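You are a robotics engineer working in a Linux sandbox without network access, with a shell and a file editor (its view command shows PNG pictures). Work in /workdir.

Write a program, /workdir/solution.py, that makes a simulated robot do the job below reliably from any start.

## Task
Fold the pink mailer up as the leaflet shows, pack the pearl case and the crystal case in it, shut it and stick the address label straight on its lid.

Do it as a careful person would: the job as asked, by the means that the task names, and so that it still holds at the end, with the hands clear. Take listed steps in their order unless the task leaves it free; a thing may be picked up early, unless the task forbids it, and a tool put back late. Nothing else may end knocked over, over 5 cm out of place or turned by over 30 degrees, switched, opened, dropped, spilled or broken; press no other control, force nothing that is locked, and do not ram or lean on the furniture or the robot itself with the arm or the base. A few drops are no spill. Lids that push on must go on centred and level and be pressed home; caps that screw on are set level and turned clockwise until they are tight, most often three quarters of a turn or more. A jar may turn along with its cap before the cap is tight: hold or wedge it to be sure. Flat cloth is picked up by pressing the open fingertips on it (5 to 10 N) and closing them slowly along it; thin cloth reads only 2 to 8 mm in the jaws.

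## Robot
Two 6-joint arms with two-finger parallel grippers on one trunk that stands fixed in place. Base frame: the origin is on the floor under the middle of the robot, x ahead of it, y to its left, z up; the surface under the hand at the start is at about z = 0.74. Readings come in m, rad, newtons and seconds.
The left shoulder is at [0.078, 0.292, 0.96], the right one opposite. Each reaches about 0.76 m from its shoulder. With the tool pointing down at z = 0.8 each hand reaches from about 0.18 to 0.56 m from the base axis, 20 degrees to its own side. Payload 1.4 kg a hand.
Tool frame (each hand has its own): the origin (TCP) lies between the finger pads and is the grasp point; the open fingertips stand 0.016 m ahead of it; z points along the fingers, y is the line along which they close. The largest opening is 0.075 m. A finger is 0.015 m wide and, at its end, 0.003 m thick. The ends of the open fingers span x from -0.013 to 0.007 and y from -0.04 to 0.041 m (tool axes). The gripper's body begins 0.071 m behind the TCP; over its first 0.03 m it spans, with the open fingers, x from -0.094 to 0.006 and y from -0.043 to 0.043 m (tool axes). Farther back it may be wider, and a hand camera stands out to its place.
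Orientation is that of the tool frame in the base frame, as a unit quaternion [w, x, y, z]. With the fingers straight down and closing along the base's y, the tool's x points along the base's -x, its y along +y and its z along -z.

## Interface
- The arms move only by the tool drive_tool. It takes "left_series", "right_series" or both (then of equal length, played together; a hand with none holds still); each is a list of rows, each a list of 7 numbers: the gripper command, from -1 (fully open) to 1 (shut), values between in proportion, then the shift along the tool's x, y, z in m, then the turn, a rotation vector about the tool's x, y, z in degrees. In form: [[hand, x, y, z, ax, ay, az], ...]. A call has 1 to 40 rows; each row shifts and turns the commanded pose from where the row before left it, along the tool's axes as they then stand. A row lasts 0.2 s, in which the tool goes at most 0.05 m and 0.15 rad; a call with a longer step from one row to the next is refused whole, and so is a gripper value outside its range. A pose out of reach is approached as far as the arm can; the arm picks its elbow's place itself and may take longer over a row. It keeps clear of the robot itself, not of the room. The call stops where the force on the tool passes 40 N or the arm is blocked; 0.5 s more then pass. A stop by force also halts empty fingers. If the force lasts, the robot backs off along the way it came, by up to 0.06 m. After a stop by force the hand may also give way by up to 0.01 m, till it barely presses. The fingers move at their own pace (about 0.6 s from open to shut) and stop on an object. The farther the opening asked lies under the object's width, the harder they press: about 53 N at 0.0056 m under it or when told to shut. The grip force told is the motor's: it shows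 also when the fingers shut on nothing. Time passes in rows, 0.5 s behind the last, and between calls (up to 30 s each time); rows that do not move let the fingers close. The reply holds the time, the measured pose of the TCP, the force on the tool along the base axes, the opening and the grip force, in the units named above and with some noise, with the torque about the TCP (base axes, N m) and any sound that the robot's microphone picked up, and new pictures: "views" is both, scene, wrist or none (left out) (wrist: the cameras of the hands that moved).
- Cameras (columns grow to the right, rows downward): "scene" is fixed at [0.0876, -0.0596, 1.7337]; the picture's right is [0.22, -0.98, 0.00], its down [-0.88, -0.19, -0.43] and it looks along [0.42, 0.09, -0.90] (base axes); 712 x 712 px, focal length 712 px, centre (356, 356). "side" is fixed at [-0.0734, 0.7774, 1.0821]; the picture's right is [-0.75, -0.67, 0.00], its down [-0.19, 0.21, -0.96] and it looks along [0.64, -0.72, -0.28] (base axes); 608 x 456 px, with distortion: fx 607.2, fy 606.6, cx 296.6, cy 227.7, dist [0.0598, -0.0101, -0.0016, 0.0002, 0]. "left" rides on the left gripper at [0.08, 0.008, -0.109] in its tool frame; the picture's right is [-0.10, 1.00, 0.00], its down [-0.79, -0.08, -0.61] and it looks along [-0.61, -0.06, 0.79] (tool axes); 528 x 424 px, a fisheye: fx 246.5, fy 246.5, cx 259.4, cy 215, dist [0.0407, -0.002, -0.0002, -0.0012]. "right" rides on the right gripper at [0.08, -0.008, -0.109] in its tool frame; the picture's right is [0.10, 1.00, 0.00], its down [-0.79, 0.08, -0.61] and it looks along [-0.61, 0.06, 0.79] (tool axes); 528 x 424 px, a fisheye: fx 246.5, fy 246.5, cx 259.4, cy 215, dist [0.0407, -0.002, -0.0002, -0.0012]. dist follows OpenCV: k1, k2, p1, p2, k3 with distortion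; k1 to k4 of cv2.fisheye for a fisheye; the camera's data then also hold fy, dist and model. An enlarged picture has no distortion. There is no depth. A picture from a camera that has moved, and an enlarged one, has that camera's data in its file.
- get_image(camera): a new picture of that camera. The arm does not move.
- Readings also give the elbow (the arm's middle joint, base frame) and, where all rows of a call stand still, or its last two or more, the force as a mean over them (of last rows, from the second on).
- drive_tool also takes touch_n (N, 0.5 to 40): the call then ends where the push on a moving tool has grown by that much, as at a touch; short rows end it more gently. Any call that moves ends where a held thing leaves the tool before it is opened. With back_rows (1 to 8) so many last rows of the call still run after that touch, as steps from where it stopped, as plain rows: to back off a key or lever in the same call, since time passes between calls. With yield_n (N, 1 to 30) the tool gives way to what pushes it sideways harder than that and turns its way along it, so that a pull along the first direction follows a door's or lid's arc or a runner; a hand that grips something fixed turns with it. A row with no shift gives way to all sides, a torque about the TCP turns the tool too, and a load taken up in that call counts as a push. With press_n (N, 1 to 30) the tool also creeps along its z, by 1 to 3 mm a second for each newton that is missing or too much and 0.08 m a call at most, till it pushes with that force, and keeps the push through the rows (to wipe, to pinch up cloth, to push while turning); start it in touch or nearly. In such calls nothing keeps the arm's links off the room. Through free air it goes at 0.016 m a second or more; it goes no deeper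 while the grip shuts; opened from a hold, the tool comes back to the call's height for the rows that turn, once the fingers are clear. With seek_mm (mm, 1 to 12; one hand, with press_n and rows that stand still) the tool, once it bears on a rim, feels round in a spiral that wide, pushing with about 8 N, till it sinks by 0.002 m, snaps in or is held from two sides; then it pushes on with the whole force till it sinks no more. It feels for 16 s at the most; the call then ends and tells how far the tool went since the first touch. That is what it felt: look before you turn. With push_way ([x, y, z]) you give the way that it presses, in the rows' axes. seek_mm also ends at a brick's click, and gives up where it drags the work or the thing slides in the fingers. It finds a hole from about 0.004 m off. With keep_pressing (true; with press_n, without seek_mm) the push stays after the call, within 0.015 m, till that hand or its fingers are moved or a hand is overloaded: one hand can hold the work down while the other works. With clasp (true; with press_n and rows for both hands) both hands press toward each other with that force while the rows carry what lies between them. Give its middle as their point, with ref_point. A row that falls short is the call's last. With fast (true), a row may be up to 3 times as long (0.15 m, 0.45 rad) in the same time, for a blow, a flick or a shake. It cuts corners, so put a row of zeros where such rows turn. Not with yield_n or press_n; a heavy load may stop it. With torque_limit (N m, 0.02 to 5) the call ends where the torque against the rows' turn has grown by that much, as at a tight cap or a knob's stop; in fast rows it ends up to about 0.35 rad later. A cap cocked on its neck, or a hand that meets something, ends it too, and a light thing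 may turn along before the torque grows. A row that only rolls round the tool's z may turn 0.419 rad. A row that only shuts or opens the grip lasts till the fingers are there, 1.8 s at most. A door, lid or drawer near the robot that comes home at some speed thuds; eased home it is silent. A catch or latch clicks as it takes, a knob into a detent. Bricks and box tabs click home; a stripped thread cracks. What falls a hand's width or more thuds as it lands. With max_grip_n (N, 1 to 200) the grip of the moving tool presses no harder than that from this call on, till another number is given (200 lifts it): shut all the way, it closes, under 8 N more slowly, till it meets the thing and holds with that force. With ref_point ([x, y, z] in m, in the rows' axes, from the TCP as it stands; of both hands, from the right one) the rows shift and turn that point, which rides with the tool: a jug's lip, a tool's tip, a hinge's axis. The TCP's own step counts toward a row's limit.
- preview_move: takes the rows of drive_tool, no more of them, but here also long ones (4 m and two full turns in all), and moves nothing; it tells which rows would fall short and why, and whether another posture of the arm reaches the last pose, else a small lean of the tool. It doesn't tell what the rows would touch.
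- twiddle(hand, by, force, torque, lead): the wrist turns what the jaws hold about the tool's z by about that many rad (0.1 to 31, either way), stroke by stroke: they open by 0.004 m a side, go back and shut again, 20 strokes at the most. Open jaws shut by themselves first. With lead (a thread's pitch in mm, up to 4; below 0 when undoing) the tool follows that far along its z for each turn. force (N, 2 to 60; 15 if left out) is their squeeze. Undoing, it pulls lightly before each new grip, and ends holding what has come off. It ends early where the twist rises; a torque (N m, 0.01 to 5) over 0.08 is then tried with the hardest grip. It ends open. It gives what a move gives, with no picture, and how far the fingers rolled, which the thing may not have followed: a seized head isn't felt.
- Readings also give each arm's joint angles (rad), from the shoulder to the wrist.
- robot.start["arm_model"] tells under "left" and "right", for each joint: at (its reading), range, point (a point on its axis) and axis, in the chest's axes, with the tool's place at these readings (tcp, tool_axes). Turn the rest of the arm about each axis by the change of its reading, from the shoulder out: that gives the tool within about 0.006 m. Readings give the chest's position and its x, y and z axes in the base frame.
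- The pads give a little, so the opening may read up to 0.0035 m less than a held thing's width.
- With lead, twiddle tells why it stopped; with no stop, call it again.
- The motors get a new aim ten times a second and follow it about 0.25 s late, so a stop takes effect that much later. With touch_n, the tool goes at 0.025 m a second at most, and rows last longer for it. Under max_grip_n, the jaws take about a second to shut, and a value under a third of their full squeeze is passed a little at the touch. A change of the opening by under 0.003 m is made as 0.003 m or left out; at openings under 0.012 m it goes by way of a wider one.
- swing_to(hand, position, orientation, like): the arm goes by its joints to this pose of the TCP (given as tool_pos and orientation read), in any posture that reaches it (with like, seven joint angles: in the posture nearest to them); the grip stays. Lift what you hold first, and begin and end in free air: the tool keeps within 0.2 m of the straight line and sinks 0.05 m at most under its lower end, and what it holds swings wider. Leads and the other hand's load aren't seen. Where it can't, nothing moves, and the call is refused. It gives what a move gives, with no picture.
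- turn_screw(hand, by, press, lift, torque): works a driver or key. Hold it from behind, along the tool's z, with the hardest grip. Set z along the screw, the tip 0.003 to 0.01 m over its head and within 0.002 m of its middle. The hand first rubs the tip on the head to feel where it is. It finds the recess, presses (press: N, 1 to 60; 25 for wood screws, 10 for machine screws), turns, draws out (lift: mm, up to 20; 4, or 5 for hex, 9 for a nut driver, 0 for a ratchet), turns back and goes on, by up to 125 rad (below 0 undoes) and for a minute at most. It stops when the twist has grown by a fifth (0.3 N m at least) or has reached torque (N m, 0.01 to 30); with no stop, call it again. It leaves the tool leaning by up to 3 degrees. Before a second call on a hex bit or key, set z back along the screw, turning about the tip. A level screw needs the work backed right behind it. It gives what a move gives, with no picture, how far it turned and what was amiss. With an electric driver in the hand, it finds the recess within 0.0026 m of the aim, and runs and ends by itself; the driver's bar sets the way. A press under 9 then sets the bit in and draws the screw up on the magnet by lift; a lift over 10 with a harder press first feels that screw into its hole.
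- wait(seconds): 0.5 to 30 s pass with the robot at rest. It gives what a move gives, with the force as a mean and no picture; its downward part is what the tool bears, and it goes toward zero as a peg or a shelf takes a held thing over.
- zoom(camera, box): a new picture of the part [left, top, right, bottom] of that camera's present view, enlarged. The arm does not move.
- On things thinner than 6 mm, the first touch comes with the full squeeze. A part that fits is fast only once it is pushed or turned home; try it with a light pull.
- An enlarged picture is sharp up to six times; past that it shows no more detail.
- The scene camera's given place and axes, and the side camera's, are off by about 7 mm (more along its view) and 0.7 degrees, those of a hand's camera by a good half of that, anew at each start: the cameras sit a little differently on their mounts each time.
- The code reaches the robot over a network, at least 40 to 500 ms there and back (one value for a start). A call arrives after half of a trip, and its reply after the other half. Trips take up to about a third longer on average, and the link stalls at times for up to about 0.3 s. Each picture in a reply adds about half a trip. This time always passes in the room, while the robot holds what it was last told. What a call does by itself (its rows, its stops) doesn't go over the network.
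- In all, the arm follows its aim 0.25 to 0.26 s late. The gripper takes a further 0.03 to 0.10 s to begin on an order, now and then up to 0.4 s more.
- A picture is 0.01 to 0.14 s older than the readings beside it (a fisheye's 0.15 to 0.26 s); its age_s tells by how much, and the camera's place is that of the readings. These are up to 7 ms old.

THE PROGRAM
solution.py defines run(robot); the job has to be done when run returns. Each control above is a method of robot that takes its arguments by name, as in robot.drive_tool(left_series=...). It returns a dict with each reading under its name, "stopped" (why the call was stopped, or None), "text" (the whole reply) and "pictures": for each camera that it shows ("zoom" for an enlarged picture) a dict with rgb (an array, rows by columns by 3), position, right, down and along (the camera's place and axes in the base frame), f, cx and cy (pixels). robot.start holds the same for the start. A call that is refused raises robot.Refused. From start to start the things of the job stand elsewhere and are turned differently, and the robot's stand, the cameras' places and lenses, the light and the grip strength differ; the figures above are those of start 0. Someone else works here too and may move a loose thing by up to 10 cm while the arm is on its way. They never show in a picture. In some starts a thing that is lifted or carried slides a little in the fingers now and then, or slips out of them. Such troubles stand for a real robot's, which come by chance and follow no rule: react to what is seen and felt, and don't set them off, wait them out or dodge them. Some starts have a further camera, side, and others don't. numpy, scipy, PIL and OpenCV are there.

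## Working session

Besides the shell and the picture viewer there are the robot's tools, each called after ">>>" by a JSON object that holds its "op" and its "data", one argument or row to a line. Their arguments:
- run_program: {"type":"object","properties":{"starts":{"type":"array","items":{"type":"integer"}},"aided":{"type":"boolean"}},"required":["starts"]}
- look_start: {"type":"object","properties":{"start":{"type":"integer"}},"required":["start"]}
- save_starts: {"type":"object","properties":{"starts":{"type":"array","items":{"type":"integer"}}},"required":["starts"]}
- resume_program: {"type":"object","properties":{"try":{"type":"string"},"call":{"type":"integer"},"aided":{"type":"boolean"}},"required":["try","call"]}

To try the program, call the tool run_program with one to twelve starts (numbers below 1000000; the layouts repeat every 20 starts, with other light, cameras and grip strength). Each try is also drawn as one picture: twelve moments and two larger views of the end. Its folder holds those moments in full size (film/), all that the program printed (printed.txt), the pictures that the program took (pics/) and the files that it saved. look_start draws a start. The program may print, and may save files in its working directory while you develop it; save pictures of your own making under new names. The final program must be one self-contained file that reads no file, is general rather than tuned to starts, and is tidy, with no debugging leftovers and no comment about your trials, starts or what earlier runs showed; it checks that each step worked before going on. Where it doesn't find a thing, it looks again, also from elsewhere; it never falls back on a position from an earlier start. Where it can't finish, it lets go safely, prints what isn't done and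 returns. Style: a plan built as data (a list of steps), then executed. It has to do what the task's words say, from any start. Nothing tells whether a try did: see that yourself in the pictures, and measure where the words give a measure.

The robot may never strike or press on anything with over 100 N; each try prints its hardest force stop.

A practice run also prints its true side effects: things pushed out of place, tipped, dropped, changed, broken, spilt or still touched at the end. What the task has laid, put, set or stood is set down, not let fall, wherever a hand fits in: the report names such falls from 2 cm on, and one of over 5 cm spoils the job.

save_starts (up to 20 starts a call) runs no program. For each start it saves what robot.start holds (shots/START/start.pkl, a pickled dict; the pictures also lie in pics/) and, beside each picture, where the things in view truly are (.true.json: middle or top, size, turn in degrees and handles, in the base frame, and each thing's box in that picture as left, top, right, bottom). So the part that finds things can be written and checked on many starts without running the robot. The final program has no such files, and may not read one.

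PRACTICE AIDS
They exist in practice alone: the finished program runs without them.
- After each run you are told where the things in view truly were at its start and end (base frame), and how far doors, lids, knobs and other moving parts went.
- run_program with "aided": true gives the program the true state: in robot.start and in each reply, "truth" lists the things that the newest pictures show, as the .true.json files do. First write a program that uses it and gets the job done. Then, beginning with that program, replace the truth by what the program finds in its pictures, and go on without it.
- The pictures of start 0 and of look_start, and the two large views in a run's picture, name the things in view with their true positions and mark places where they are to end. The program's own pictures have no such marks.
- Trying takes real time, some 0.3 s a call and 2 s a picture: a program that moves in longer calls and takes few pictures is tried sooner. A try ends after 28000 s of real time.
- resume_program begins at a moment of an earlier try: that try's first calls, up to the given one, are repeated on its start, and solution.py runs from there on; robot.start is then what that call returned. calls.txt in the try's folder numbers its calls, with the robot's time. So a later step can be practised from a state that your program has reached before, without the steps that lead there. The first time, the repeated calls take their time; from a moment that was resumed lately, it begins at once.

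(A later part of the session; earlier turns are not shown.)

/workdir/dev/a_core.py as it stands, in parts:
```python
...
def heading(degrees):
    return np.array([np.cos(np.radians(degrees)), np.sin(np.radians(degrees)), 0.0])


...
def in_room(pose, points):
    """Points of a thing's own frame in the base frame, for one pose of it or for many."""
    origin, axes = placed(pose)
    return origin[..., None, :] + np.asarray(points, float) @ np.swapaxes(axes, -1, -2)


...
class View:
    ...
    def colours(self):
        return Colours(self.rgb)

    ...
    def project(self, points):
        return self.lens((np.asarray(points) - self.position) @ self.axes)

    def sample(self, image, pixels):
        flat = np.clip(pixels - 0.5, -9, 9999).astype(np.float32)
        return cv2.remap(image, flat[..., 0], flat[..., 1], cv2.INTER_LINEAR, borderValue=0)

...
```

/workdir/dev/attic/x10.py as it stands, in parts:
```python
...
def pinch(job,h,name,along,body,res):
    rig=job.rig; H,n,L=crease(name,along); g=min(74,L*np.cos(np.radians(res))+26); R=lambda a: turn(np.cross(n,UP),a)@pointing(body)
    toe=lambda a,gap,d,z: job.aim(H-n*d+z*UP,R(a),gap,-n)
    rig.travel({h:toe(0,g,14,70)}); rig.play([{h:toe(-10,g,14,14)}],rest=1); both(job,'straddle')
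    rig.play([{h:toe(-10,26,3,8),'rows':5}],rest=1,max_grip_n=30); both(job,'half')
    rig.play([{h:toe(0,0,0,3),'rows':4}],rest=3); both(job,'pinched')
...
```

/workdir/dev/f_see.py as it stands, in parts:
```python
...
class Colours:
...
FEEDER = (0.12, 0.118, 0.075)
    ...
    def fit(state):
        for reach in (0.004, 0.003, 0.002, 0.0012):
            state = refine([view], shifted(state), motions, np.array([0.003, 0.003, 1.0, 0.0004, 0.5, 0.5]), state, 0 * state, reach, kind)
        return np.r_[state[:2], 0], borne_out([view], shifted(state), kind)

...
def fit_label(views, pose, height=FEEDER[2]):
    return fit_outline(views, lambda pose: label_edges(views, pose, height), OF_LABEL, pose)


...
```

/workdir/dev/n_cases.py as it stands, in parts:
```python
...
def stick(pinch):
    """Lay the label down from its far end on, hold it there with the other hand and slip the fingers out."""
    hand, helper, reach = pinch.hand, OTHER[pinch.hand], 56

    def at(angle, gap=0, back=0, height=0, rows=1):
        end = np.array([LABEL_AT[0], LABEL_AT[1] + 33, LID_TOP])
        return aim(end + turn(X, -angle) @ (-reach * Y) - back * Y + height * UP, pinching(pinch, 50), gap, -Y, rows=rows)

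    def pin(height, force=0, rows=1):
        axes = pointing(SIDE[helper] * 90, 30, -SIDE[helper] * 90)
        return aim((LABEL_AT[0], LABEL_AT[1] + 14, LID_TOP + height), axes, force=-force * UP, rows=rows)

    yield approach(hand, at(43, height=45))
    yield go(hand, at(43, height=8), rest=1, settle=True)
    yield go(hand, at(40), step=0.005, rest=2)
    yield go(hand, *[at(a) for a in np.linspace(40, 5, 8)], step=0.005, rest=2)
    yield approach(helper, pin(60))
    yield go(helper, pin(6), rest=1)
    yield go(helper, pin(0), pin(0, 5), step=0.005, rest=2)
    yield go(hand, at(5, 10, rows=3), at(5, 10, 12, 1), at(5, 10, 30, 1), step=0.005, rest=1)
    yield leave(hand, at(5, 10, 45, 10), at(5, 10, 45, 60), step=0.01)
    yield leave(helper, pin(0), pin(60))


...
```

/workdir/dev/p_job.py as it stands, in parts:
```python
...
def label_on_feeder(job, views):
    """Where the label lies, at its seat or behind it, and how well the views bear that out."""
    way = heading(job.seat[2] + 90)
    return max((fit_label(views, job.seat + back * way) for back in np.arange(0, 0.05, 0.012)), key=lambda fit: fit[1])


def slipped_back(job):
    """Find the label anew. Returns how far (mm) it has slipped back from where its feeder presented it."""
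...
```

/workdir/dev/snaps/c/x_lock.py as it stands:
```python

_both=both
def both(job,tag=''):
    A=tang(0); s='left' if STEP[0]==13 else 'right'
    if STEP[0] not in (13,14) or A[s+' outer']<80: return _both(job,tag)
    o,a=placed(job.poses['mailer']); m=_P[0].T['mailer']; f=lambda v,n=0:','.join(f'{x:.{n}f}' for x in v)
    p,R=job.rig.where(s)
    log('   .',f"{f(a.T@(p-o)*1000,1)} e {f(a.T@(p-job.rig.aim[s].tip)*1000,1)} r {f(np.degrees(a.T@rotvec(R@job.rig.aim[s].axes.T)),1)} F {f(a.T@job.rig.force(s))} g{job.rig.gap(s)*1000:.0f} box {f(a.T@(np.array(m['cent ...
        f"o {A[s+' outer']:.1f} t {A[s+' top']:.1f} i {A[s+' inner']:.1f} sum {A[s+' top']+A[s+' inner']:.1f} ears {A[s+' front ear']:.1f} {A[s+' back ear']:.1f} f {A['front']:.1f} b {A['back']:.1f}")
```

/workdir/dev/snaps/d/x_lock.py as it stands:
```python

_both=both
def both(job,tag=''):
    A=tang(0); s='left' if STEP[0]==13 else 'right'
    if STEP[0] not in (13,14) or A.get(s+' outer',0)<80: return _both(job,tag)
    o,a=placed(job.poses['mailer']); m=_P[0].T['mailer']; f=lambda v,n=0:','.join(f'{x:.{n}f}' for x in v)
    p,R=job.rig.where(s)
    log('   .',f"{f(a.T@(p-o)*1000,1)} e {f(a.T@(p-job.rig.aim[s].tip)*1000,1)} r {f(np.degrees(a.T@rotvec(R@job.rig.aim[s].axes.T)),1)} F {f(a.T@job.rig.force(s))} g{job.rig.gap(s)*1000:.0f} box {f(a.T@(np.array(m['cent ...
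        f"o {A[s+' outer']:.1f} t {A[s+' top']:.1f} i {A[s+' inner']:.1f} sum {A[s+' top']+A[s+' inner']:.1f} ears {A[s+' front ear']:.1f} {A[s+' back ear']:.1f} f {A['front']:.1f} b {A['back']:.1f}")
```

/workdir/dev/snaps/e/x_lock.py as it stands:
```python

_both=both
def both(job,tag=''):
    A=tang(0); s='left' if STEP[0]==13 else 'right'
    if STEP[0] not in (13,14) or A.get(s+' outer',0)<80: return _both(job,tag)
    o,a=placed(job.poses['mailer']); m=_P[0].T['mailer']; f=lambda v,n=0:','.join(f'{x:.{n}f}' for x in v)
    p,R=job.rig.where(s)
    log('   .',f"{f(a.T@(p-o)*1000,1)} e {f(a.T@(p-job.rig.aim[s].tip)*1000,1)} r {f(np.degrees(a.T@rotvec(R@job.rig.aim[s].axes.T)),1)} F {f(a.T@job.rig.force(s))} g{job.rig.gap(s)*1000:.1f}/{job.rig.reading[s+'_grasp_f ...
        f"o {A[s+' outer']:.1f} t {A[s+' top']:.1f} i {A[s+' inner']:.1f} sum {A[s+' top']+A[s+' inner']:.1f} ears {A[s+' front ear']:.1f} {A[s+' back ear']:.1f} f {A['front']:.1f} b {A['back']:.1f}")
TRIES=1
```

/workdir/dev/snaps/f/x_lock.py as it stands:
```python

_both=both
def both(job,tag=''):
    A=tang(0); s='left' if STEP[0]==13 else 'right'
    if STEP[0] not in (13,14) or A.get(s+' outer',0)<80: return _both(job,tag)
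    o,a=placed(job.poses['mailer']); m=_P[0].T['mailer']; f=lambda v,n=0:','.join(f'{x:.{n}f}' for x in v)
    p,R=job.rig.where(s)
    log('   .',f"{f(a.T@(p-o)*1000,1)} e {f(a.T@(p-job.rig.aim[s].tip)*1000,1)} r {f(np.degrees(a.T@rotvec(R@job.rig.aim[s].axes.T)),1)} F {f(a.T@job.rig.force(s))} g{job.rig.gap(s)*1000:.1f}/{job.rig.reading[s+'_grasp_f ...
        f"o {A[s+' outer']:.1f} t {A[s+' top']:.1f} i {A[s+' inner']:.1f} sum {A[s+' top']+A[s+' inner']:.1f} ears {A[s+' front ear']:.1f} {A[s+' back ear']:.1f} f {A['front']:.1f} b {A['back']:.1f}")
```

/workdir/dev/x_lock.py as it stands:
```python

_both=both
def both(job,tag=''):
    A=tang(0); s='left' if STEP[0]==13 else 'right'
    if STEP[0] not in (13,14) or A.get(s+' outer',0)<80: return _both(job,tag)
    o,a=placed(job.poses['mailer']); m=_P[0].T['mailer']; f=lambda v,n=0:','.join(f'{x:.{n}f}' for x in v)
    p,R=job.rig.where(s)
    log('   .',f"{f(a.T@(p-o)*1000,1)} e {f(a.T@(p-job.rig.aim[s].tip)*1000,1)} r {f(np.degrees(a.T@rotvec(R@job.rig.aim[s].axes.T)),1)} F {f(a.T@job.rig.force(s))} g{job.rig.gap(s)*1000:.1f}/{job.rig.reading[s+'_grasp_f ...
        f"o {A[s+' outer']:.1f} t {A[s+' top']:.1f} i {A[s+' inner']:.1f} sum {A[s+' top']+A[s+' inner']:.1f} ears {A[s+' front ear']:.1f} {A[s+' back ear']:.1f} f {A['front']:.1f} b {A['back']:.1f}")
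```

```bash
cd /workdir/dev; cat f_see.py
```

```text
# ---------------------------------------------------------------- colours

WOOD = np.array([0.105, 0.087])


class Colours:
    """What each pixel of a view looks like, with the camera's colour cast taken out."""

    def __init__(self, rgb):
        red, green, blue = np.moveaxis(cv2.GaussianBlur(rgb.astype(np.float32), (0, 0), 0.8), -1, 0)
        self.light = (red + green + blue) / 3
        tint = np.stack([red - green, green - blue], -1) / (3 * self.light + 15)[..., None]
        table = (np.abs(tint - WOOD) < 0.04).all(-1) & (self.light > 40)
        if table.mean() > 0.02:
            tint -= np.median(tint[table], 0) - WOOD
        self.red, self.yellow = tint[..., 0], tint[..., 1]
        self.wood = ramp(self.red, 0.05, 0.08) * ramp(self.yellow, 0.035, 0.065) * ramp(self.light, 15, 35)
        self.pink = ramp(self.red, 0.045, 0.075) * (1 - ramp(self.yellow, 0.025, 0.06)) * ramp(self.light, 18, 35)
        self.ground = np.minimum(self.wood + self.pink, 1)
        self.anything = np.ones_like(self.ground)
        self.usual = np.median(self.light[table]) if table.any() else 100.0
        self.look = np.stack([np.log(self.light + 12), 4 * self.red, 6 * self.yellow], -1)

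    @cached_property
    def white(self):
        return ramp(self.light / self.usual, 1.15, 1.4) * (1 - ramp(np.hypot(self.red, self.yellow), 0.04, 0.07))

    @cached_property
    def dark(self):
        return (1 - ramp(self.light / self.usual, 0.9, 1.2)) * (1 - ramp(np.hypot(self.red, self.yellow), 0.05, 0.08))

    @cached_property
    def blue(self):
        return ramp(-self.yellow, 0.04, 0.09) * (1 - ramp(self.red, 0.0, 0.04))

    @cached_property
    def green(self):
        return ramp(-self.red, 0.04, 0.1) * ramp(self.yellow, -0.01, 0.03)


def ramp(values, low, high):
    return np.clip((values - low) / (high - low), 0, 1).astype(np.float32)


# ---------------------------------------------------------------- fitting models to edges

Edges = namedtuple('Edges', 'points along inward part')
OF_CARD, OF_BLOCK, OF_LABEL = ('pink', 'anything'), ('anything', 'ground'), ('white', 'anything')   # what lies inside and outside an edge


def border(outline, step, margin=1.5):
    """Points along a flat polygon's sides, with the directions along them and into it."""
    outline = np.array(outline, float)
    hand = np.sign(cv2.contourArea(outline.astype(np.float32), True))
    rows = []
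    for a, b in zip(outline, np.roll(outline, -1, 0)):
        length, way = np.linalg.norm(b - a), np.r_[unit(b - a), 0]
        count = int((length - 2 * margin) / step + 0.7)
        rows += [(np.r_[a, 0] + way * (length / 2 + step * (i - (count - 1) / 2)), way, hand * np.cross(UP, way)) for i in range(count)]
    return [np.array(column) for column in zip(*rows)]


def steps_across(view, edges, offsets, kind):
    """How plain a step of colour there is at each offset (px) outward of edge points, and how the offset grows as they move."""
    pixels = view.project(edges.points)
    moves = np.stack([view.project(edges.points + 1e-4 * axis) - pixels for axis in np.eye(3)], 1) / 1e-4
    tangent, inward = (np.einsum('nk,nkj->nj', way, moves) for way in (edges.along, edges.inward))
    normal = unit(np.c_[-tangent[:, 1], tangent[:, 0]])
    normal = normal[:, None] * -np.sign((inward * normal).sum(1))[:, None, None]
    lines, colours = pixels[:, None] + offsets[:, None] * normal, view.colours
    merit = np.linalg.norm(view.sample(colours.look, lines - 1.3 * normal) - view.sample(colours.look, lines + 1.3 * normal), axis=-1) / 0.12
    for name, side in zip(kind, (-2.3, 2.3)):
        merit *= view.sample(getattr(colours, name), lines + side * normal)
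    return merit * view.inside(pixels, 8)[:, None], (moves * normal).sum(-1)


def support(views, edges, kind=OF_CARD, slack=0.0008):
    """For each edge point that no arm hides, between 0 and 1, how well its view bears it out."""
    shares = [np.zeros(0)]
    for view, seen in zip(views, edges):
        if len(seen.part):
            merit, _ = steps_across(view, seen, np.linspace(-1, 1, 3) * slack * view.scale(seen.points), kind)
            pixels = view.project(seen.points[:, None] + seen.inward[:, None] * [[0.003], [-0.003]])
            free = view.sample(view.colours.white if kind == OF_LABEL else view.colours.ground, pixels).max(1) > 0.5
            shares.append(ramp(merit.max(1), 0.6, 2)[free])
    return np.concatenate(shares)


def vote(views, edges, motions, changes, kind=OF_CARD):
    """Of these small changes of the state, the one that lays most edge points on steps of colour."""
    votes = np.zeros(len(changes))
    for view, seen in zip(views, edges):
        if len(seen.part):
            stride = max(1.0, 0.001 * view.scale(seen.points))
            merit, slope = steps_across(view, seen, np.arange(-24, 25) * stride, kind)
            offsets = np.einsum('nk,njk->nj', slope, motions(seen)[:, :changes.shape[1]]) @ changes.T / stride
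            merit = cv2.blur(ramp(merit, 0.6, 2), (3, 1))
            votes += np.take_along_axis(merit, np.clip(offsets.round().astype(int) + 24, 0, 48), 1).sum(0)
    return changes[np.argmax(votes)] * votes.any()


def refine(views, edges, motions, spread, state, expected, reach, kind=OF_CARD):
    """One step that brings edges nearer to where the views show them; each view may be a little off by itself.

    `motions(edges)` tells how their points move with each value of the state.
    """
    rows, misses = [np.zeros((0, len(state) + 3 * len(views)))], [np.zeros(0)]
    for i, (view, seen) in enumerate(zip(views, edges)):
        if len(seen.part):
            scale, line = view.scale(seen.points), np.linspace(-1, 1, 21)
            merit, slope = steps_across(view, seen, line * (reach * scale + 1), kind)
            miss, good = peaks(np.sqrt(merit) * (1 - 0.4 * line ** 2), line * (reach * scale + 1))
            own = np.zeros((len(miss), 3 * len(views)))
            own[:, 3 * i:3 * i + 3] = slope * view.doubt
            noise = np.hypot(0.6, scale * max(0.0005, reach / 4))
            rows.append(np.c_[np.einsum('nk,njk->nj', slope, motions(seen)) * spread, own][good] / noise)
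            misses.append(miss[good] / noise)
    pull = np.r_[(expected - state) / spread, np.zeros(3 * len(views))]
    change, _ = robust_step(np.vstack(rows), np.concatenate(misses), 1.0, 4 * np.eye(len(pull)), 4 * pull)
    return state + change[:len(state)] * spread


NUDGES = np.mgrid[-7:8, -7:8, -4:5].reshape(3, -1).T * [0.002, 0.002, 1.0]


def turned_about(points, pivot, axis):
    """How points move per degree of a turn."""
    return np.radians(np.cross(axis, points - pivot))


def sliding(points, pose):
    """How the points of a thing on the table move with its x, y and turn."""
    return np.stack(np.broadcast_arrays(X, Y, turned_about(points, placed(pose)[0], UP)), 1)


# ---------------------------------------------------------------- the folded mailer in pictures

CREASES = list(PANELS)[1:]


def carriers(name):
    """The creases that a panel turns with."""
    return [] if name == 'base' else carriers(PANELS[name][0]) + [name]


CARRIED = np.array([[crease in carriers(name) for crease in CREASES] for name in PANELS])
CONVEX = [ConvexHull(outline).equations for *_, outline in PANELS.values()]


def trace_panels():
    """The borders of all panels and slots on the flat blank (mm), and for each point the crease that it lies on, or -1."""
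    parts = [(i, border(outline, 4.0)) for i, (*_, outline) in enumerate(PANELS.values())]
    parts += [(0, (points, along, -inward)) for points, along, inward in (border(1000 * slot, 4.0) for slot in SLOTS)]
    rim = Edges(*(np.vstack([part[k] for _, part in parts]) for k in range(3)), np.concatenate([[i] * len(part[0]) for i, part in parts]))
    creases = np.full(len(rim.part), -1)
    for i, (name, (parent, point, way, outline)) in list(enumerate(PANELS.items()))[1:]:
        across = np.array([-way[1], way[0]])
        ends = [at for at in outline if abs((np.array(at) - point) @ way) < 0.5] @ across
        on = (np.abs((rim.points[:, :2] - point) @ way) < 0.5) & (np.abs(rim.points[:, :2] @ across - ends.mean()) < np.ptp(ends) / 2)
        creases[on & np.isin(rim.part, [i, list(PANELS).index(parent)])] = i - 1
    return rim, creases


RIM, ON_CREASE = trace_panels()


def folded(state):
    """Each panel's turn and shift (mm) in the base frame, for a state: the mailer's pose and then its creases' angles."""
    origin, axes = placed(state[:3])
    turns, shifts = map(np.array, zip(*fold(dict(zip(CREASES, state[3:]))).values()))
    return axes @ turns, shifts @ axes.T + 1000 * origin


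def unhidden(view, turns, shifts, points, own=-1):
    """Which points (mm) no panel but their own hides from the view."""
    local = (np.vstack([points, 1000 * view.position]) - shifts[:, None]) @ turns
    share = (PIVOT - local[:, :-1, 2]) / (local[:, -1:, 2] - local[:, :-1, 2] + 1e-9)
    hits = local[:, :-1, :2] + share[..., None] * (local[:, -1:, :2] - local[:, :-1, :2])
    return np.all([(share[i] < 0) | (share[i] > 1) | (own == i) | ((hits[i] @ sides[:, :2].T + sides[:, 2]).max(1) > 0.5)
                   for i, sides in enumerate(CONVEX)], 0)


def card_edges(views, state, panels=None):
    """For each view, the borders of those faces of the panels that it can see."""
    turns, shifts = folded(state)
    plain = np.r_[np.abs(state[3:]), 90][ON_CREASE] > 35
    rim = Edges(*(column[plain if panels is None else plain & panels[RIM.part]] for column in RIM))
    points, along, inward = (np.einsum('nij,nj->ni', turns[rim.part], column) for column in rim[:3])
    normal = turns[rim.part, :, 2]
    points += shifts[rim.part] + PIVOT * normal
    edges = []
    for view in views:
        eye = 1000 * view.position
        facing = (unit(eye - points) * normal).sum(1)
        face = points + PIVOT * np.sign(facing)[:, None] * normal
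        free = (np.abs(facing) > 0.12) & (face[:, 2] > 1000 * TABLE - 1) & ((face - eye) @ view.axes[:, 2] > 20)
        free &= unhidden(view, turns, shifts, face + 2 * inward, rim.part)
        edges.append(Edges(face[free] / 1000, along[free], inward[free], rim.part[free]))
    return edges


def card_motions(state):
    turns, shifts = folded(state)
    pivots = np.array([turns[i] @ (*PANELS[name][1], PIVOT) + shifts[i] for i, name in enumerate(CREASES, 1)]) / 1000
    axes = np.array([turns[i] @ np.cross((*PANELS[name][2], 0), UP) for i, name in enumerate(CREASES, 1)])
    return lambda edges: np.concatenate([sliding(edges.points, state[:3]),
                                         turned_about(edges.points[:, None], pivots, axes) * CARRIED[edges.part, :, None]], 1)


def cover_score(views, points):
    """How well sets of points fall on pink rather than on the table."""
    total = 0
    for view in views:
        colours = view.colours
        total = total + view.sample(cv2.blur(0.5 * colours.pink - colours.wood, (3, 3)), view.project(points))
    return total / len(views)


def place_card(views, state, doubtful):
    """The pose near the given one at which the card, folded as it is, covers the pink best."""
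    turns, shifts = folded(np.r_[0, 0, 0, state[3:]])
    part, flat = RIM.part[::5], (RIM.points + 2.5 * RIM.inward + PIVOT * UP)[::5]
    points = (np.einsum('nij,nj->ni', turns[part], flat) + shifts[part]) / 1000 - TABLE * UP
    weights = np.where(doubtful[part], 0.25, 1.0)
    pose, steps = state[:3], np.mgrid[-2:3, -2:3, -2:3].reshape(3, -1).T
    for size in (0.03, 0.02, 0.012, 0.007, 0.004, 0.002):
        poses = pose + steps * size * np.array([1, 1, 400])
        pose = poses[np.argmax(cover_score(views, in_room(poses, points)) @ weights / weights.sum()
                               - np.abs(poses - state[:3]) @ [0.15, 0.15, 0.0004])]
    return pose


def pink_middle(views, pose, angles):
    """The pose that puts the card's middle where the views agree on most pink."""
    points = card_points(angles)
    spots = summits(density(views, 'pink', np.median(points[:, 2]), 0.15), 1, 0.02)
    return pose + np.r_[spots[0] - in_room(pose, points).mean(0)[:2], 0] if len(spots) else pose


def search_crease(views, state, k, inertia):
    """The angle of one crease that the edges of its panels bear out best; the present one has this many points' start."""
    def merit(angle):
        trial = np.r_[state[:3 + k], angle, state[4 + k:]]
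        borne = (support(views, card_edges(views, trial, CARRIED[:, k]), slack=0.0015) - 0.55).sum()
        return borne - min(abs(angle - state[3 + k]), 10) / 10 * inertia

    return max([state[3 + k], *(np.arange(-30, 100, 2.5) if CREASES[k] in ('back', 'lid') else range(0, 151, 5))], key=merit)


def snapped(angles):
    """The angles with those of a locked side wall, and of what it holds, made exact."""
    angles = dict(angles)
    for side in HANDS:
        if angles[f'{side} outer'] > 85 and abs(angles[f'{side} top'] - 90) < 16 and abs(angles[f'{side} inner'] - 90) < 16:
            angles.update({f'{side} {name}': 89.7 for name in ('outer', 'top', 'inner', 'front ear', 'back ear')})
            angles.update(back=90.0, lid=angles['lid'] + angles['back'] - 90)
    return angles


def find_card(views, pose, angles, bent=(), doubt=0.01):
    """The mailer's pose and creases near those expected, and the share of its edges that the views bear out."""
    state = np.r_[pose, [angles[name] for name in CREASES]]
    changed = np.isin(CREASES, list(bent))
    doubtful = CARRIED[:, changed].any(1)

    def settle(state, reaches, panels=None):
        loose = changed | (np.abs(state[3:]) > 4)
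        spread, expected = np.r_[doubt, doubt, 500 * doubt, np.where(changed, 8, np.where(loose, 4, 0.7))], state * np.r_[1, 1, 1, loose]
        for reach in reaches:
            state = refine(views, card_edges(views, state, panels), card_motions(state), spread, state, expected, reach)
        return state

    def start_from(pose):
        trial = np.r_[pose, state[3:]]
        trial[:3] += vote(views, card_edges(views, trial, ~doubtful), card_motions(trial), NUDGES)
        return settle(trial, (0.003, 0.002), ~doubtful)

    state = max([start_from(pose), start_from(place_card(views, state, doubtful))],
                key=lambda trial: (support(views, card_edges(views, trial, ~doubtful)) - 0.3).sum())
    for k in range(len(CREASES)):
        shares = support(views, card_edges(views, state, np.arange(len(PANELS)) == k + 1))
        if changed[k] or len(shares) > 15 and shares.mean() < 0.5:
            state[3 + k] = search_crease(views, state, k, 2 if changed[k] else 12)
    state = settle(state, (0.003, 0.002, 0.0012, 0.0012))
    shares = support(views, card_edges(views, state))
    return state[:3], snapped(zip(CREASES, state[3:])), shares.sum() / (len(shares) + 40)


# ---------------------------------------------------------------- the cases and the label in pictures

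CASES = {'pearl case': (0.070, 0.042, 0.016), 'crystal case': (0.056, 0.046, 0.016)}
HUES = {'pearl case': 'blue', 'crystal case': 'green'}
LABEL = (0.06, 0.08)
FEEDER = (0.12, 0.118, 0.075)
FEEDER_BEHIND = 0.0428      # from the label's middle to the feeder's, along the label's y
LABEL_RIM = border(np.array([(-500, -500), (500, -500), (500, 500), (-500, 500)]) * LABEL, 3.0)


def block_edges(views, pose, size, foot=0.0):
    """For each view, the outline of an upright block against what is behind it."""
    (origin, axes), half, edges = placed(pose), np.array(size) / 2, []
    middle = origin + (foot + half[2]) * UP
    for view in views:
        eye, rows = (view.position - middle) @ axes, []
        for (along, a, b), i, j in product(permutations(range(3)), (-1, 1), (-1, 1)):
            if i * eye[a] > half[a] and j * eye[b] <= half[b]:
                ways = axes.T[[along, a, b]]
                rows += [(middle + [t, i * half[a], j * half[b]] @ ways, ways[0], -j * ways[2], 0)
                         for t in np.arange(0.004 - half[along], half[along] - 0.003, 0.003)]
        edges.append(Edges(*map(np.array, zip(*rows))))
    return edges


def label_edges(views, pose, height):
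    points, along, inward = LABEL_RIM
    axes = placed(pose)[1]
    return [Edges(in_room(pose, points / 1000 + height * UP), along @ axes.T, inward @ axes.T, np.zeros(len(points), int))] * len(views)


def feeder_pose(label):
    return label + FEEDER_BEHIND * heading(label[2] + 90)


def borne_out(views, edges, kind, slack=0.0008):
    shares = support(views, edges, kind, slack)
    return shares.sum() / (len(shares) + 15)


def fit_outline(views, outline, kind, pose):
    """The pose near the given one at which `outline(pose)` fits the views, and the share of it that they bear out."""
    def motions(edges):
        return sliding(edges.points, pose)

    pose = pose + vote(views, outline(pose), motions, NUDGES * [1, 1, 2.5], kind)
    for reach in (0.003, 0.002, 0.001):
        pose = refine(views, outline(pose), motions, np.array([0.01, 0.01, 8]), pose, pose, reach, kind)
    return pose, borne_out(views, outline(pose), kind)


def seeming_shift(view, edges, kind, pivot):
    """How far aside from where they are expected one view shows these edges, at the pivot, and the share that it then bears out."""
    def shifted(state):
        return [edges._replace(points=pivot + (edges.points - pivot) @ rot(np.radians(state[[4, 5, 2]])).T + state[[0, 1, 3]])]

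    def motions(seen):
        about_x, about_y, about_z = (turned_about(seen.points, pivot, axis) for axis in np.eye(3))
        return np.stack(np.broadcast_arrays(X, Y, about_z, UP, about_x, about_y), 1)

    def fit(state):
        for reach in (0.004, 0.003, 0.002, 0.0012):
            state = refine([view], shifted(state), motions, np.array([0.003, 0.003, 1.0, 0.0004, 0.5, 0.5]), state, 0 * state, reach, kind)
        return np.r_[state[:2], 0], borne_out([view], shifted(state), kind)

    view.doubt = 0.0
    fits = fit(np.zeros(6)), fit(np.r_[vote([view], [edges], motions, NUDGES, kind), 0, 0, 0])
    return max(fits, key=lambda one: one[1] - 5 * np.linalg.norm(one[0]))


def density(views, hue, height, width):
    """A map of how much of a colour the views show round each place at this height."""
    cells = 2 * int(width / CELL / 2) + 1
    return sum(cv2.blur(view.from_above(getattr(view.colours, hue), height), (cells, cells)) for view in views)


def summits(chart, count, least):
    """The highest places of a map that lie apart from each other."""
    tops = (chart >= cv2.dilate(chart, np.ones((13, 13), np.uint8))) & (chart > least)
    return GRID[tops][np.argsort(-chart[tops])[:count], :2]


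def case_edges(views, name, pose, card):
    """For each view, as much of a case's outline as the card in this state leaves to be seen."""
    outlines, panels = block_edges(views, pose, CASES[name], CARD / 2), folded(card)
    shown = [unhidden(view, *panels, 1000 * edges.points, 0) for view, edges in zip(views, outlines)]
    return [Edges(*(column[free] for column in edges)) for edges, free in zip(outlines, shown)]


def find_case(views, name, card):
    """Where a case lies, and how well the views bear that out."""
    def patches(hue):       # of a case's size, with none of the hue round them
        return np.maximum(density(views, hue, 0.011, 0.05) - 2 * density(views, hue, 0.011, 0.12), 0)

    chart = sum((1 if case == name else -1) * patches(hue) for case, hue in HUES.items()) * ramp(density(views, 'ground', 0, 0.15), 0.3, 1)
    spots = summits(chart, 3, max(0.4 * chart.max(), 0.08))
    fits = [fit_outline(views, lambda pose: case_edges(views, name, pose, card), OF_BLOCK, np.r_[spot, angle])
            for spot in spots for angle in range(0, 180, 20)]
    return max(fits, key=lambda fit: fit[1], default=(None, 0))


def fit_label(views, pose, height=FEEDER[2]):
    return fit_outline(views, lambda pose: label_edges(views, pose, height), OF_LABEL, pose)


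def find_label(views):
    """Where the label lies on its feeder, and how well the views bear both out."""
    chart = density(views, 'white', FEEDER[2], 0.06) * density(views, 'dark', FEEDER[2], 0.15)
    spots = summits(chart, 5, 0.15 * chart.max() + 0.02)
    fits = [fit_label(views, np.r_[spot, angle]) for spot in spots for angle in range(0, 180, 20)]
    rated = [(pose + spin * UP, share, borne_out(views, block_edges(views, feeder_pose(pose + spin * UP), FEEDER), OF_BLOCK, 0.002))
             for pose, share in fits for spin in (0, 180) if share > 0.4]
    pose, share, feeder = max(rated, key=lambda fit: fit[1] + fit[2], default=(None, 0, 0))
    return pose, min(share, feeder + 0.2)
```

```bash
cd /workdir/dev; cat > /tmp/e.py <<'EOF'
import sys; sys.path.insert(0,'/workdir/dev'); from ed import *
sub('p_job.py', """    way = heading(job.seat[2] + 90)
    return max((fit_label(views, job.seat + back * way) for back in np.arange(0, 0.05, 0.012)), key=lambda fit: fit[1])
""", """    way = heading(job.seat[2] + 90)
    pose, share = max((fit_label(views, job.seat + back * way) for back in np.arange(0, 0.05, 0.012)), key=lambda fit: fit[1])
    face = in_room(pose, list(product(np.linspace(-0.022, 0.022, 5), np.linspace(-0.01, 0.03, 5), FEEDER[2:])))
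    return pose, share * (max(view.sample(view.colours.white, view.project(face)).mean() for view in views) > 0.6)
""")
sub('n_cases.py', "OTHER[pinch.hand], 56", "OTHER[pinch.hand], 58")
EOF
python3 /tmp/e.py; sed -n 340,356p p_job.py; cat y_dev.py; cat bld dry dryall
```

```text
        self.perform(take_front(hand))
        self.tow(route[:reach[hand]])
        self.perform(release_front(hand))

    def tow(self, route):
        """Lead the mailer along the route with the hand that holds it."""
        (hand, grip), = self.busy.items()
        self.go(hand, [moved(grip._replace(push=FREE), pose) for pose in route] + [moved(grip, route[-1])], step=0.008, rest=2)
        self.poses['mailer'] = route[-1]

    def strokes(self, name, route, points, height):
        """For each hand, ways to bear on a thing's level top while it goes along the route: (steps that work, tips, axes)."""
        top = cKDTree(points[np.abs(points[:, 2] - height) < 0.003, :2])
        off = cKDTree(AROUND[top.query(AROUND)[0] > 0.007])
        raised = cKDTree(np.vstack([points[points[:, 2] > height + 0.004], UP]))
        spots = top.data[np.unique((top.data / 0.025).round(), axis=0, return_index=True)[1]]
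        way = [np.c_[spots, np.full(len(spots), height)]]

# ================================================================ dev harness
import pickle, os, traceback, sys, base64, zlib, time
np.set_printoptions(precision=4,suppress=True,linewidth=220)
_LOG=[None]; _P=[None]; DRY=globals().get('DRY'); VERB=[1]
def log(*a):
    if _LOG[0] is None: _LOG[0]=open('log.txt','a')
    print(f'[{_P[0].n if _P[0] else 0}]',*a,file=_LOG[0],flush=True)
def pname(n): return n.replace('pink mailer ','').replace(' wall top',' top').replace(' wall','').replace('lid wing','wing').replace(' flap','').replace('pink ','')
class Proxy:
    def __init__(s,r,n=0): s.r=r; s.n=n; s.start=r.start; s.Refused=r.Refused; s.T={}; s.seen={}; s.eat(r.start)
    def eat(s,rep):
        for t in rep.get('truth',[]): s.T[pname(t['name'])]=t; s.seen[pname(t['name'])]=s.n
    def __getattr__(s,k):
        f=getattr(s.r,k)
        def g(**kw):
            s.n+=1; rep=f(**kw); s.eat(rep)
            extra=[l for l in rep['text'].split('\n') if l and not l.startswith(('left_','right_','time','chest','left joints','right joints','stops so far'))]
            if k=='drive_tool' and (extra or rep['stopped']): log('  !!',str(extra)[:200])
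            return rep
        return g
def short(n): return ''.join(w[0] for w in n.split()) if n!='tuck' else 'tk'
def tpose(n): t=_P[0].T[n]; return np.array([*t['centre'][:2],t['yaw']],float)
def tang(since): return {n:t['now'] for n,t in _P[0].T.items() if 'now' in t and _P[0].seen[n]>=since}
def fa(A): return ' '.join(f'{short(n)}={a:.0f}' for n,a in sorted(A.items()) if abs(a)>1.5)
def both(job,tag=''):
    if 'mailer' not in job.poses: return
    o,a=placed(job.poses['mailer']); m=_P[0].T.get('mailer'); out=[]; f=lambda v,n=0:','.join(f'{x:.{n}f}' for x in v)
    for h in [h for h in job.busy if job.busy[h]]:
        p,R=job.rig.where(h); out.append(f"{h[0].upper()} {f(a.T@(p-o)*1000)} e {f(a.T@(p-job.rig.aim[h].tip)*1000)} F {f(a.T@job.rig.force(h),1)} g{job.rig.gap(h)*1000:.0f}")
    ap=apart(job.rig.arms,{h:job.rig.aim[h][:3] for h in HANDS})
    log('    .',tag,' | '.join(out),f'apart {ap*1000:.0f}' if ap<0.03 else '','|',m and f"box {f(a.T@(np.array(m['centre'])-o)*1000)} {wrap(m['yaw']-job.poses['mailer'][2]):.0f} t{m['tilt']}",fa({n:a for n,a in tang(_P[0].n-1).items() if abs(a-SHOWN.get(n,0))>1.5 and not SHOWN.update({n:a})}))
_go=Job.go; SHOWN={}
def go_(s,h,aims,**k):
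    try: _go(s,h,aims,**k)
    finally: both(s,h[0])
Job.go=go_
_see=Rig.see
def see_(s,name,*a,**k):
    v=_see(s,name,*a,**k)
    if v: v.call=_P[0].n; v.name=name
    return v
Rig.see=see_
def meta(v): return {k:x for k,x in v.__dict__.items() if k in('position','axes','focal','centre','model','dist','size','call','name')}
def record(kind,job,views,**more):
    A=tang(min([v.call for v in views]+[_P[0].n]))
    pickle.dump(dict(kind=kind,views=[meta(v) for v in views],pose=job.poses['mailer'],angles=dict(job.angles),tangles=A,truth={n:t for n,t in _P[0].T.items() if 'now' not in t},busy=list(job.busy),step=STEP[0],**more),open('looks.pkl','ab')); return A
def terr(n,p,per=360):
    n={'label':'address label'}.get(n,n)
    if n not in _P[0].T or p is None: return '?'
    e=p-tpose(n); return f'{e[0]*1000:.0f},{e[1]*1000:.0f},{wrap(e[2],per):.1f}'
def log_look(s,views,bent,pose,A,q):
    T=record('look',s,views,bent=bent); d=pose-s.poses['mailer']
    log('  look',f'{pose[0]*1000:.0f},{pose[1]*1000:.0f},{pose[2]:.0f} d{d[0]*1000:.0f},{d[1]*1000:.0f},{d[2]:.0f} e{terr("mailer",pose)} q{q:.2f}',' '.join(f"{short(n)}={A[n]:.0f}"+(f"/{T[n]:.0f}" if abs(A[n]-T.get(n,A[n]))>2.5 else '') for n in A if n in bent or abs(A[n]-T.get(n,A[n]))>4 or abs(A[n]-s.angles[n])>6))
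def log_glance(s,h,name,view,shift,q):
    record('glance',s,[view],name=name,at=s.poses[name],tip=s.rig.aim[h].tip)
    log('  g'+h[0].upper(),','.join(f'{x:.1f}' for x in placed(s.poses[name])[1].T@shift*1000),f'q{q:.2f}')
def log_locate(s,views,name,pose,q):
    record('locate',s,views,name=name); log('  at',name[:5],f'n{len(views)} e{terr(name,pose,360 if name=="label" else 180)} q{q:.2f}')
def log_case(s,views,name,fit):
    record('case',s,views,name=name,at=fit[0]); o,a=placed(s.poses['mailer']); p=a.T@(placed(fit[0])[0]-o)*1000
    log('  in',name[:5],f'{p[0]:.0f},{p[1]:.0f},{wrap(fit[0][2]-s.poses["mailer"][2],180):.1f} e{terr(name,fit[0],180)} q{fit[1]:.2f}')
def log_way(h,room,best):
    if room.min()<min(0.002,room[0]-0.002,room[-1]-0.002): log('  note way',h[0],f'{room.min()*1000:.0f} at {room.argmin()}/{len(room)} ends {room[0]*1000:.0f} {room[-1]*1000:.0f} b{best}')
def dump(job,i):
    r=job.rig.robot; job.rig.robot=None
    d=job.__dict__|{'pinch':job.pinch and tuple(job.pinch),'busy':{h:tuple(a) for h,a in job.busy.items()},'room':job.room and {k:(tuple(v) if k=='feeder' else (v*1000).clip(-120,120).round().astype(np.int8)) for k,v in job.room.__dict__.items()},'rig':job.rig.__dict__|{'barred':0,'arms':{h:a.__dict__ for h,a in job.rig.arms.items()},'aim':{h:tuple(a) for h,a in job.rig.aim.items()},'lenses':{k:{a:b for a,b in v.__dict__.items() if a!='colours'}|{'rgb':None} for k,v in job.rig.lenses.items()}}}
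    pickle.dump((d,i,r.n,r.T),open(f'ck_{i:02d}.pkl','wb')); job.rig.robot=r
def make(cls,d): o=cls.__new__(cls); o.__dict__.update(d); return o
def restore(d,robot):
    job=make(Job,{'seat':None}|d);  job.kept=d.get('kept','left' if d['busy'] else None); job.pinch=job.pinch and Pinch(*job.pinch); job.rig=make(Rig,d['rig']|{'barred':{h:[] for h in HANDS}}); job.rig.arms={h:make(Arm,{'shoulder':a['foot']}|a) for h,a in d['rig']['arms'].items()}; job.rig.robot=robot
    job.rig.aim={h:Aim(*a) for h,a in job.rig.aim.items()}; job.busy={h:Aim(*a) for h,a in job.busy.items()}; job.rig.lenses={k:make(View,v) for k,v in job.rig.lenses.items()}
    job.room=d['room'] and make(Room,{k:(Block(*v) if k=='feeder' else v/1000.) for k,v in d['room'].items()}); return job
STEP=[0]
def run(robot):
    first=0
    if RESUME:
        d,first,n,T=pickle.loads(zlib.decompress(base64.b64decode(RESUME))); _P[0]=robot=Proxy(robot,n); robot.seen=dict.fromkeys(T,0)|robot.seen; robot.T=T|robot.T; job=restore(d,robot)
    else:
        _P[0]=robot=Proxy(robot); job=Job(robot)
    try:
        for i,(name,fn,*args) in enumerate(PLAN):
            if i<first: continue
            if i>=STOP: break
            STEP[0]=i; log('=== step',i,name,f'cpu {time.process_time():.0f}'); ok=not attempt(job,fn,*args)
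            if not ok: log('GIVEN UP'); attempt(job,let_go); return
            dump(job,i+1)
        log('END OK')
    except Exception:
        t=traceback.format_exc().split('\n'); log('Traceback',' < '.join(l.strip()[18:].split(', ',1)[-1] for l in t[::-1] if l.startswith('  File'))[:190],t[-2])
#!/usr/bin/env python3
"""bld [-r RUN STEP] [-s STOP] extra.py ... : build dev solution from parts ([a-x]_*.py) + extras; prints the resume call"""
import sys,glob,os,pickle,base64,zlib,py_compile,re
os.chdir('/workdir/dev'); a=sys.argv[1:]; res='None'; stop=99
while a and a[0] in('-r','-s'):
    if a[0]=='-r':
        run=glob.glob('/workdir/runs/'+a[1]+'*')[0]; raw=open(f'{run}/ck_{int(a[2]):02d}.pkl','rb').read(); res=repr(base64.b64encode(zlib.compress(raw)).decode())
        print('resume: try',os.path.basename(run),'call',pickle.loads(raw)[2]); a=a[3:]
    else: stop=int(a[1]); a=a[2:]
parts=[f for f in sorted(glob.glob('[a-s]_*.py'))]
src=''.join(open(f).read() for f in parts+['y_dev.py']+a)+f'\nSTOP={stop}\nRESUME={res}\n'
compile(src,'solution.py','exec'); open('/workdir/solution.py','w').write(src); print('built',len(src))
#!/usr/bin/env python3
"""dry [-v] layouts..: run solution.py against a mock robot that tracks perfectly (log in /tmp/dryN/log.txt)"""
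import re,sys,os,pickle,copy,json,glob,numpy as np,zlib,base64,time
from scipy.spatial.transform import Rotation as Ro
class M:
    class Refused(Exception): pass
    def __init__(s):
        s.start=dict(S); s.r={k:v for k,v in S.items() if k!='pictures'}; s.width=None
        if G['RESUME']: s.r.update(pickle.loads(zlib.decompress(base64.b64decode(G['RESUME'])))[0]['rig']['reading'])
        else: s.start['truth']=[t for f in glob.glob(f'/workdir/shots/{L}/pics/*.true.json') for t in json.load(open(f))['things']]
    def rep(s,**k): return dict(s.r,text='',stopped=None,**k)
    def drive_tool(s,**k):
        for h in('left','right'):
            if h+'_series' not in k: continue
            w,x,y,z=s.r[h+'_orientation']; R=Ro.from_quat([x,y,z,w]).as_matrix(); p=np.array(s.r[h+'_tool_pos'])
            assert len(k[h+'_series'])<=40
            for row in k[h+'_series']:
                assert np.linalg.norm(row[1:4])<=0.05 and np.linalg.norm(row[4:])<=8.59,row
                p=p+R@row[1:4]; R=R@Ro.from_rotvec(row[4:],degrees=True).as_matrix()
            x,y,z,w=Ro.from_matrix(R).as_quat(); s.r[h+'_orientation']=[w,x,y,z]; s.r[h+'_tool_pos']=list(p); s.r[h+'_finger_gap']=(1-row[0])*0.0375
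        return s.rep(pictures={})
    def get_image(s,camera): return s.rep(pictures={camera:S['pictures'][camera]})
    def zoom(s,camera,box): return s.rep(pictures={'zoom':S['pictures'][camera]})
    def swing_to(s,hand,position,orientation,like=None): s.r[hand+'_orientation']=orientation; s.r[hand+'_tool_pos']=position; return s.rep()
    def wait(s,seconds): return s.rep()
    def preview_move(s,**k): return s.rep()
def survey(job):
    g=type('g',(),G); job.poses['mailer']=g.tpose('mailer'); l=g.tpose('address label'); job.poses['label']=l
    for n in g.CASES: job.poses[n]=g.tpose(n)
    job.room=g.Room(list(job.rig.lenses.values()),job.poses['mailer'],g.Block(l+0.0428*g.heading(l[2]+90),(0.12,0.118,0.075)))
    job.rig.travel({h:job.rig.direct(h,job.lookout(h)) for h in g.HANDS})
def look(s,bent=None): s.angles.update(bent or {}); return s.close_views()
src=open('/workdir/solution.py').read()
for L in [int(a) for a in sys.argv[1:] if a!='-v'] or [15]:
    os.makedirs(f'/tmp/dry{L}',exist_ok=True); os.chdir(f'/tmp/dry{L}'); os.system('rm -f ./*')
    G={'__name__':'sol','DRY':True}; exec(compile(src,'solution.py','exec'),G); S=pickle.load(open(f'/workdir/shots/{L}/start.pkl','rb'))
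    G['PLAN'][:2]=[('m',lambda j:0),('s',survey)]; G['Job'].holds=G['Job'].expect=lambda *a,**k:1; G['Job'].look=look; G['Job'].hold=lambda s,seconds:setattr(s.rig,'clicks',s.rig.clicks+2*(G['STEP'][0] in(13,14))); G['Job'].locate=lambda s,*a,**k:list(s.look_round()); G['Job'].glance=G['borne_out']=lambda *a,**k:0; G['label_on_lid']=lambda j:np.array([20,2.5]); t0=time.time()
    G['run'](M()); t=open('log.txt').read(); out=[]
    for l in t.split('\n'):
        w=l.split()
        if '=== step' in l: st=w[3]
        elif '  room ' in l: p=np.array(l.split('->')[1].split('rating')[0].strip(' []').split(),float); out.append(f'{st}:{p[0]*100:.0f},{p[1]*100:.0f},{p[2]:.0f}r{w[-1]}')
        elif '  drag ' in l and 'case' in l: out.append('F'+w[2][0])
        elif 'TROUBLE' in l: out.append(f'T{st}('+l.split('TROUBLE')[1][:50]+')')
        elif '  pinch' in l: out.append('P'+re.sub('[^-0-9,]|^.*?=','',l).replace(',,',',')+l.split("'")[1][0])
        elif 'note way' in l: out.append(f'W{st}{w[3]}{w[4]}')
        elif '  stow ' in l: out.append('S'+w[2][0])
    print(L,' '.join(out),f'{time.time()-t0:.0f}s',t[t.index('Traceback'):][:300].strip() if 'Traceback' in t else 'ok')
#!/bin/bash
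(./dry 0 1 2 3 4 5 6 7 8 9 > /tmp/a.txt 2>&1 &  ./dry 10 11 12 13 14 15 16 17 18 19 > /tmp/b.txt 2>&1; wait); cat /tmp/a.txt /tmp/b.txt | sed 's/Traceback.*in run//' | cut -c1-260
```

```bash
cd /workdir/dev; ./snap g; ./bld x_lock.py; ./dry 15
```

```text
built 131725
15 4:33,2,-90r14 6:31,0,-90r14 8:33,0,-90r14 13:38,0,-90r14 P364,-1,35,00005r 21:39,0,-72r14 39s ok
```

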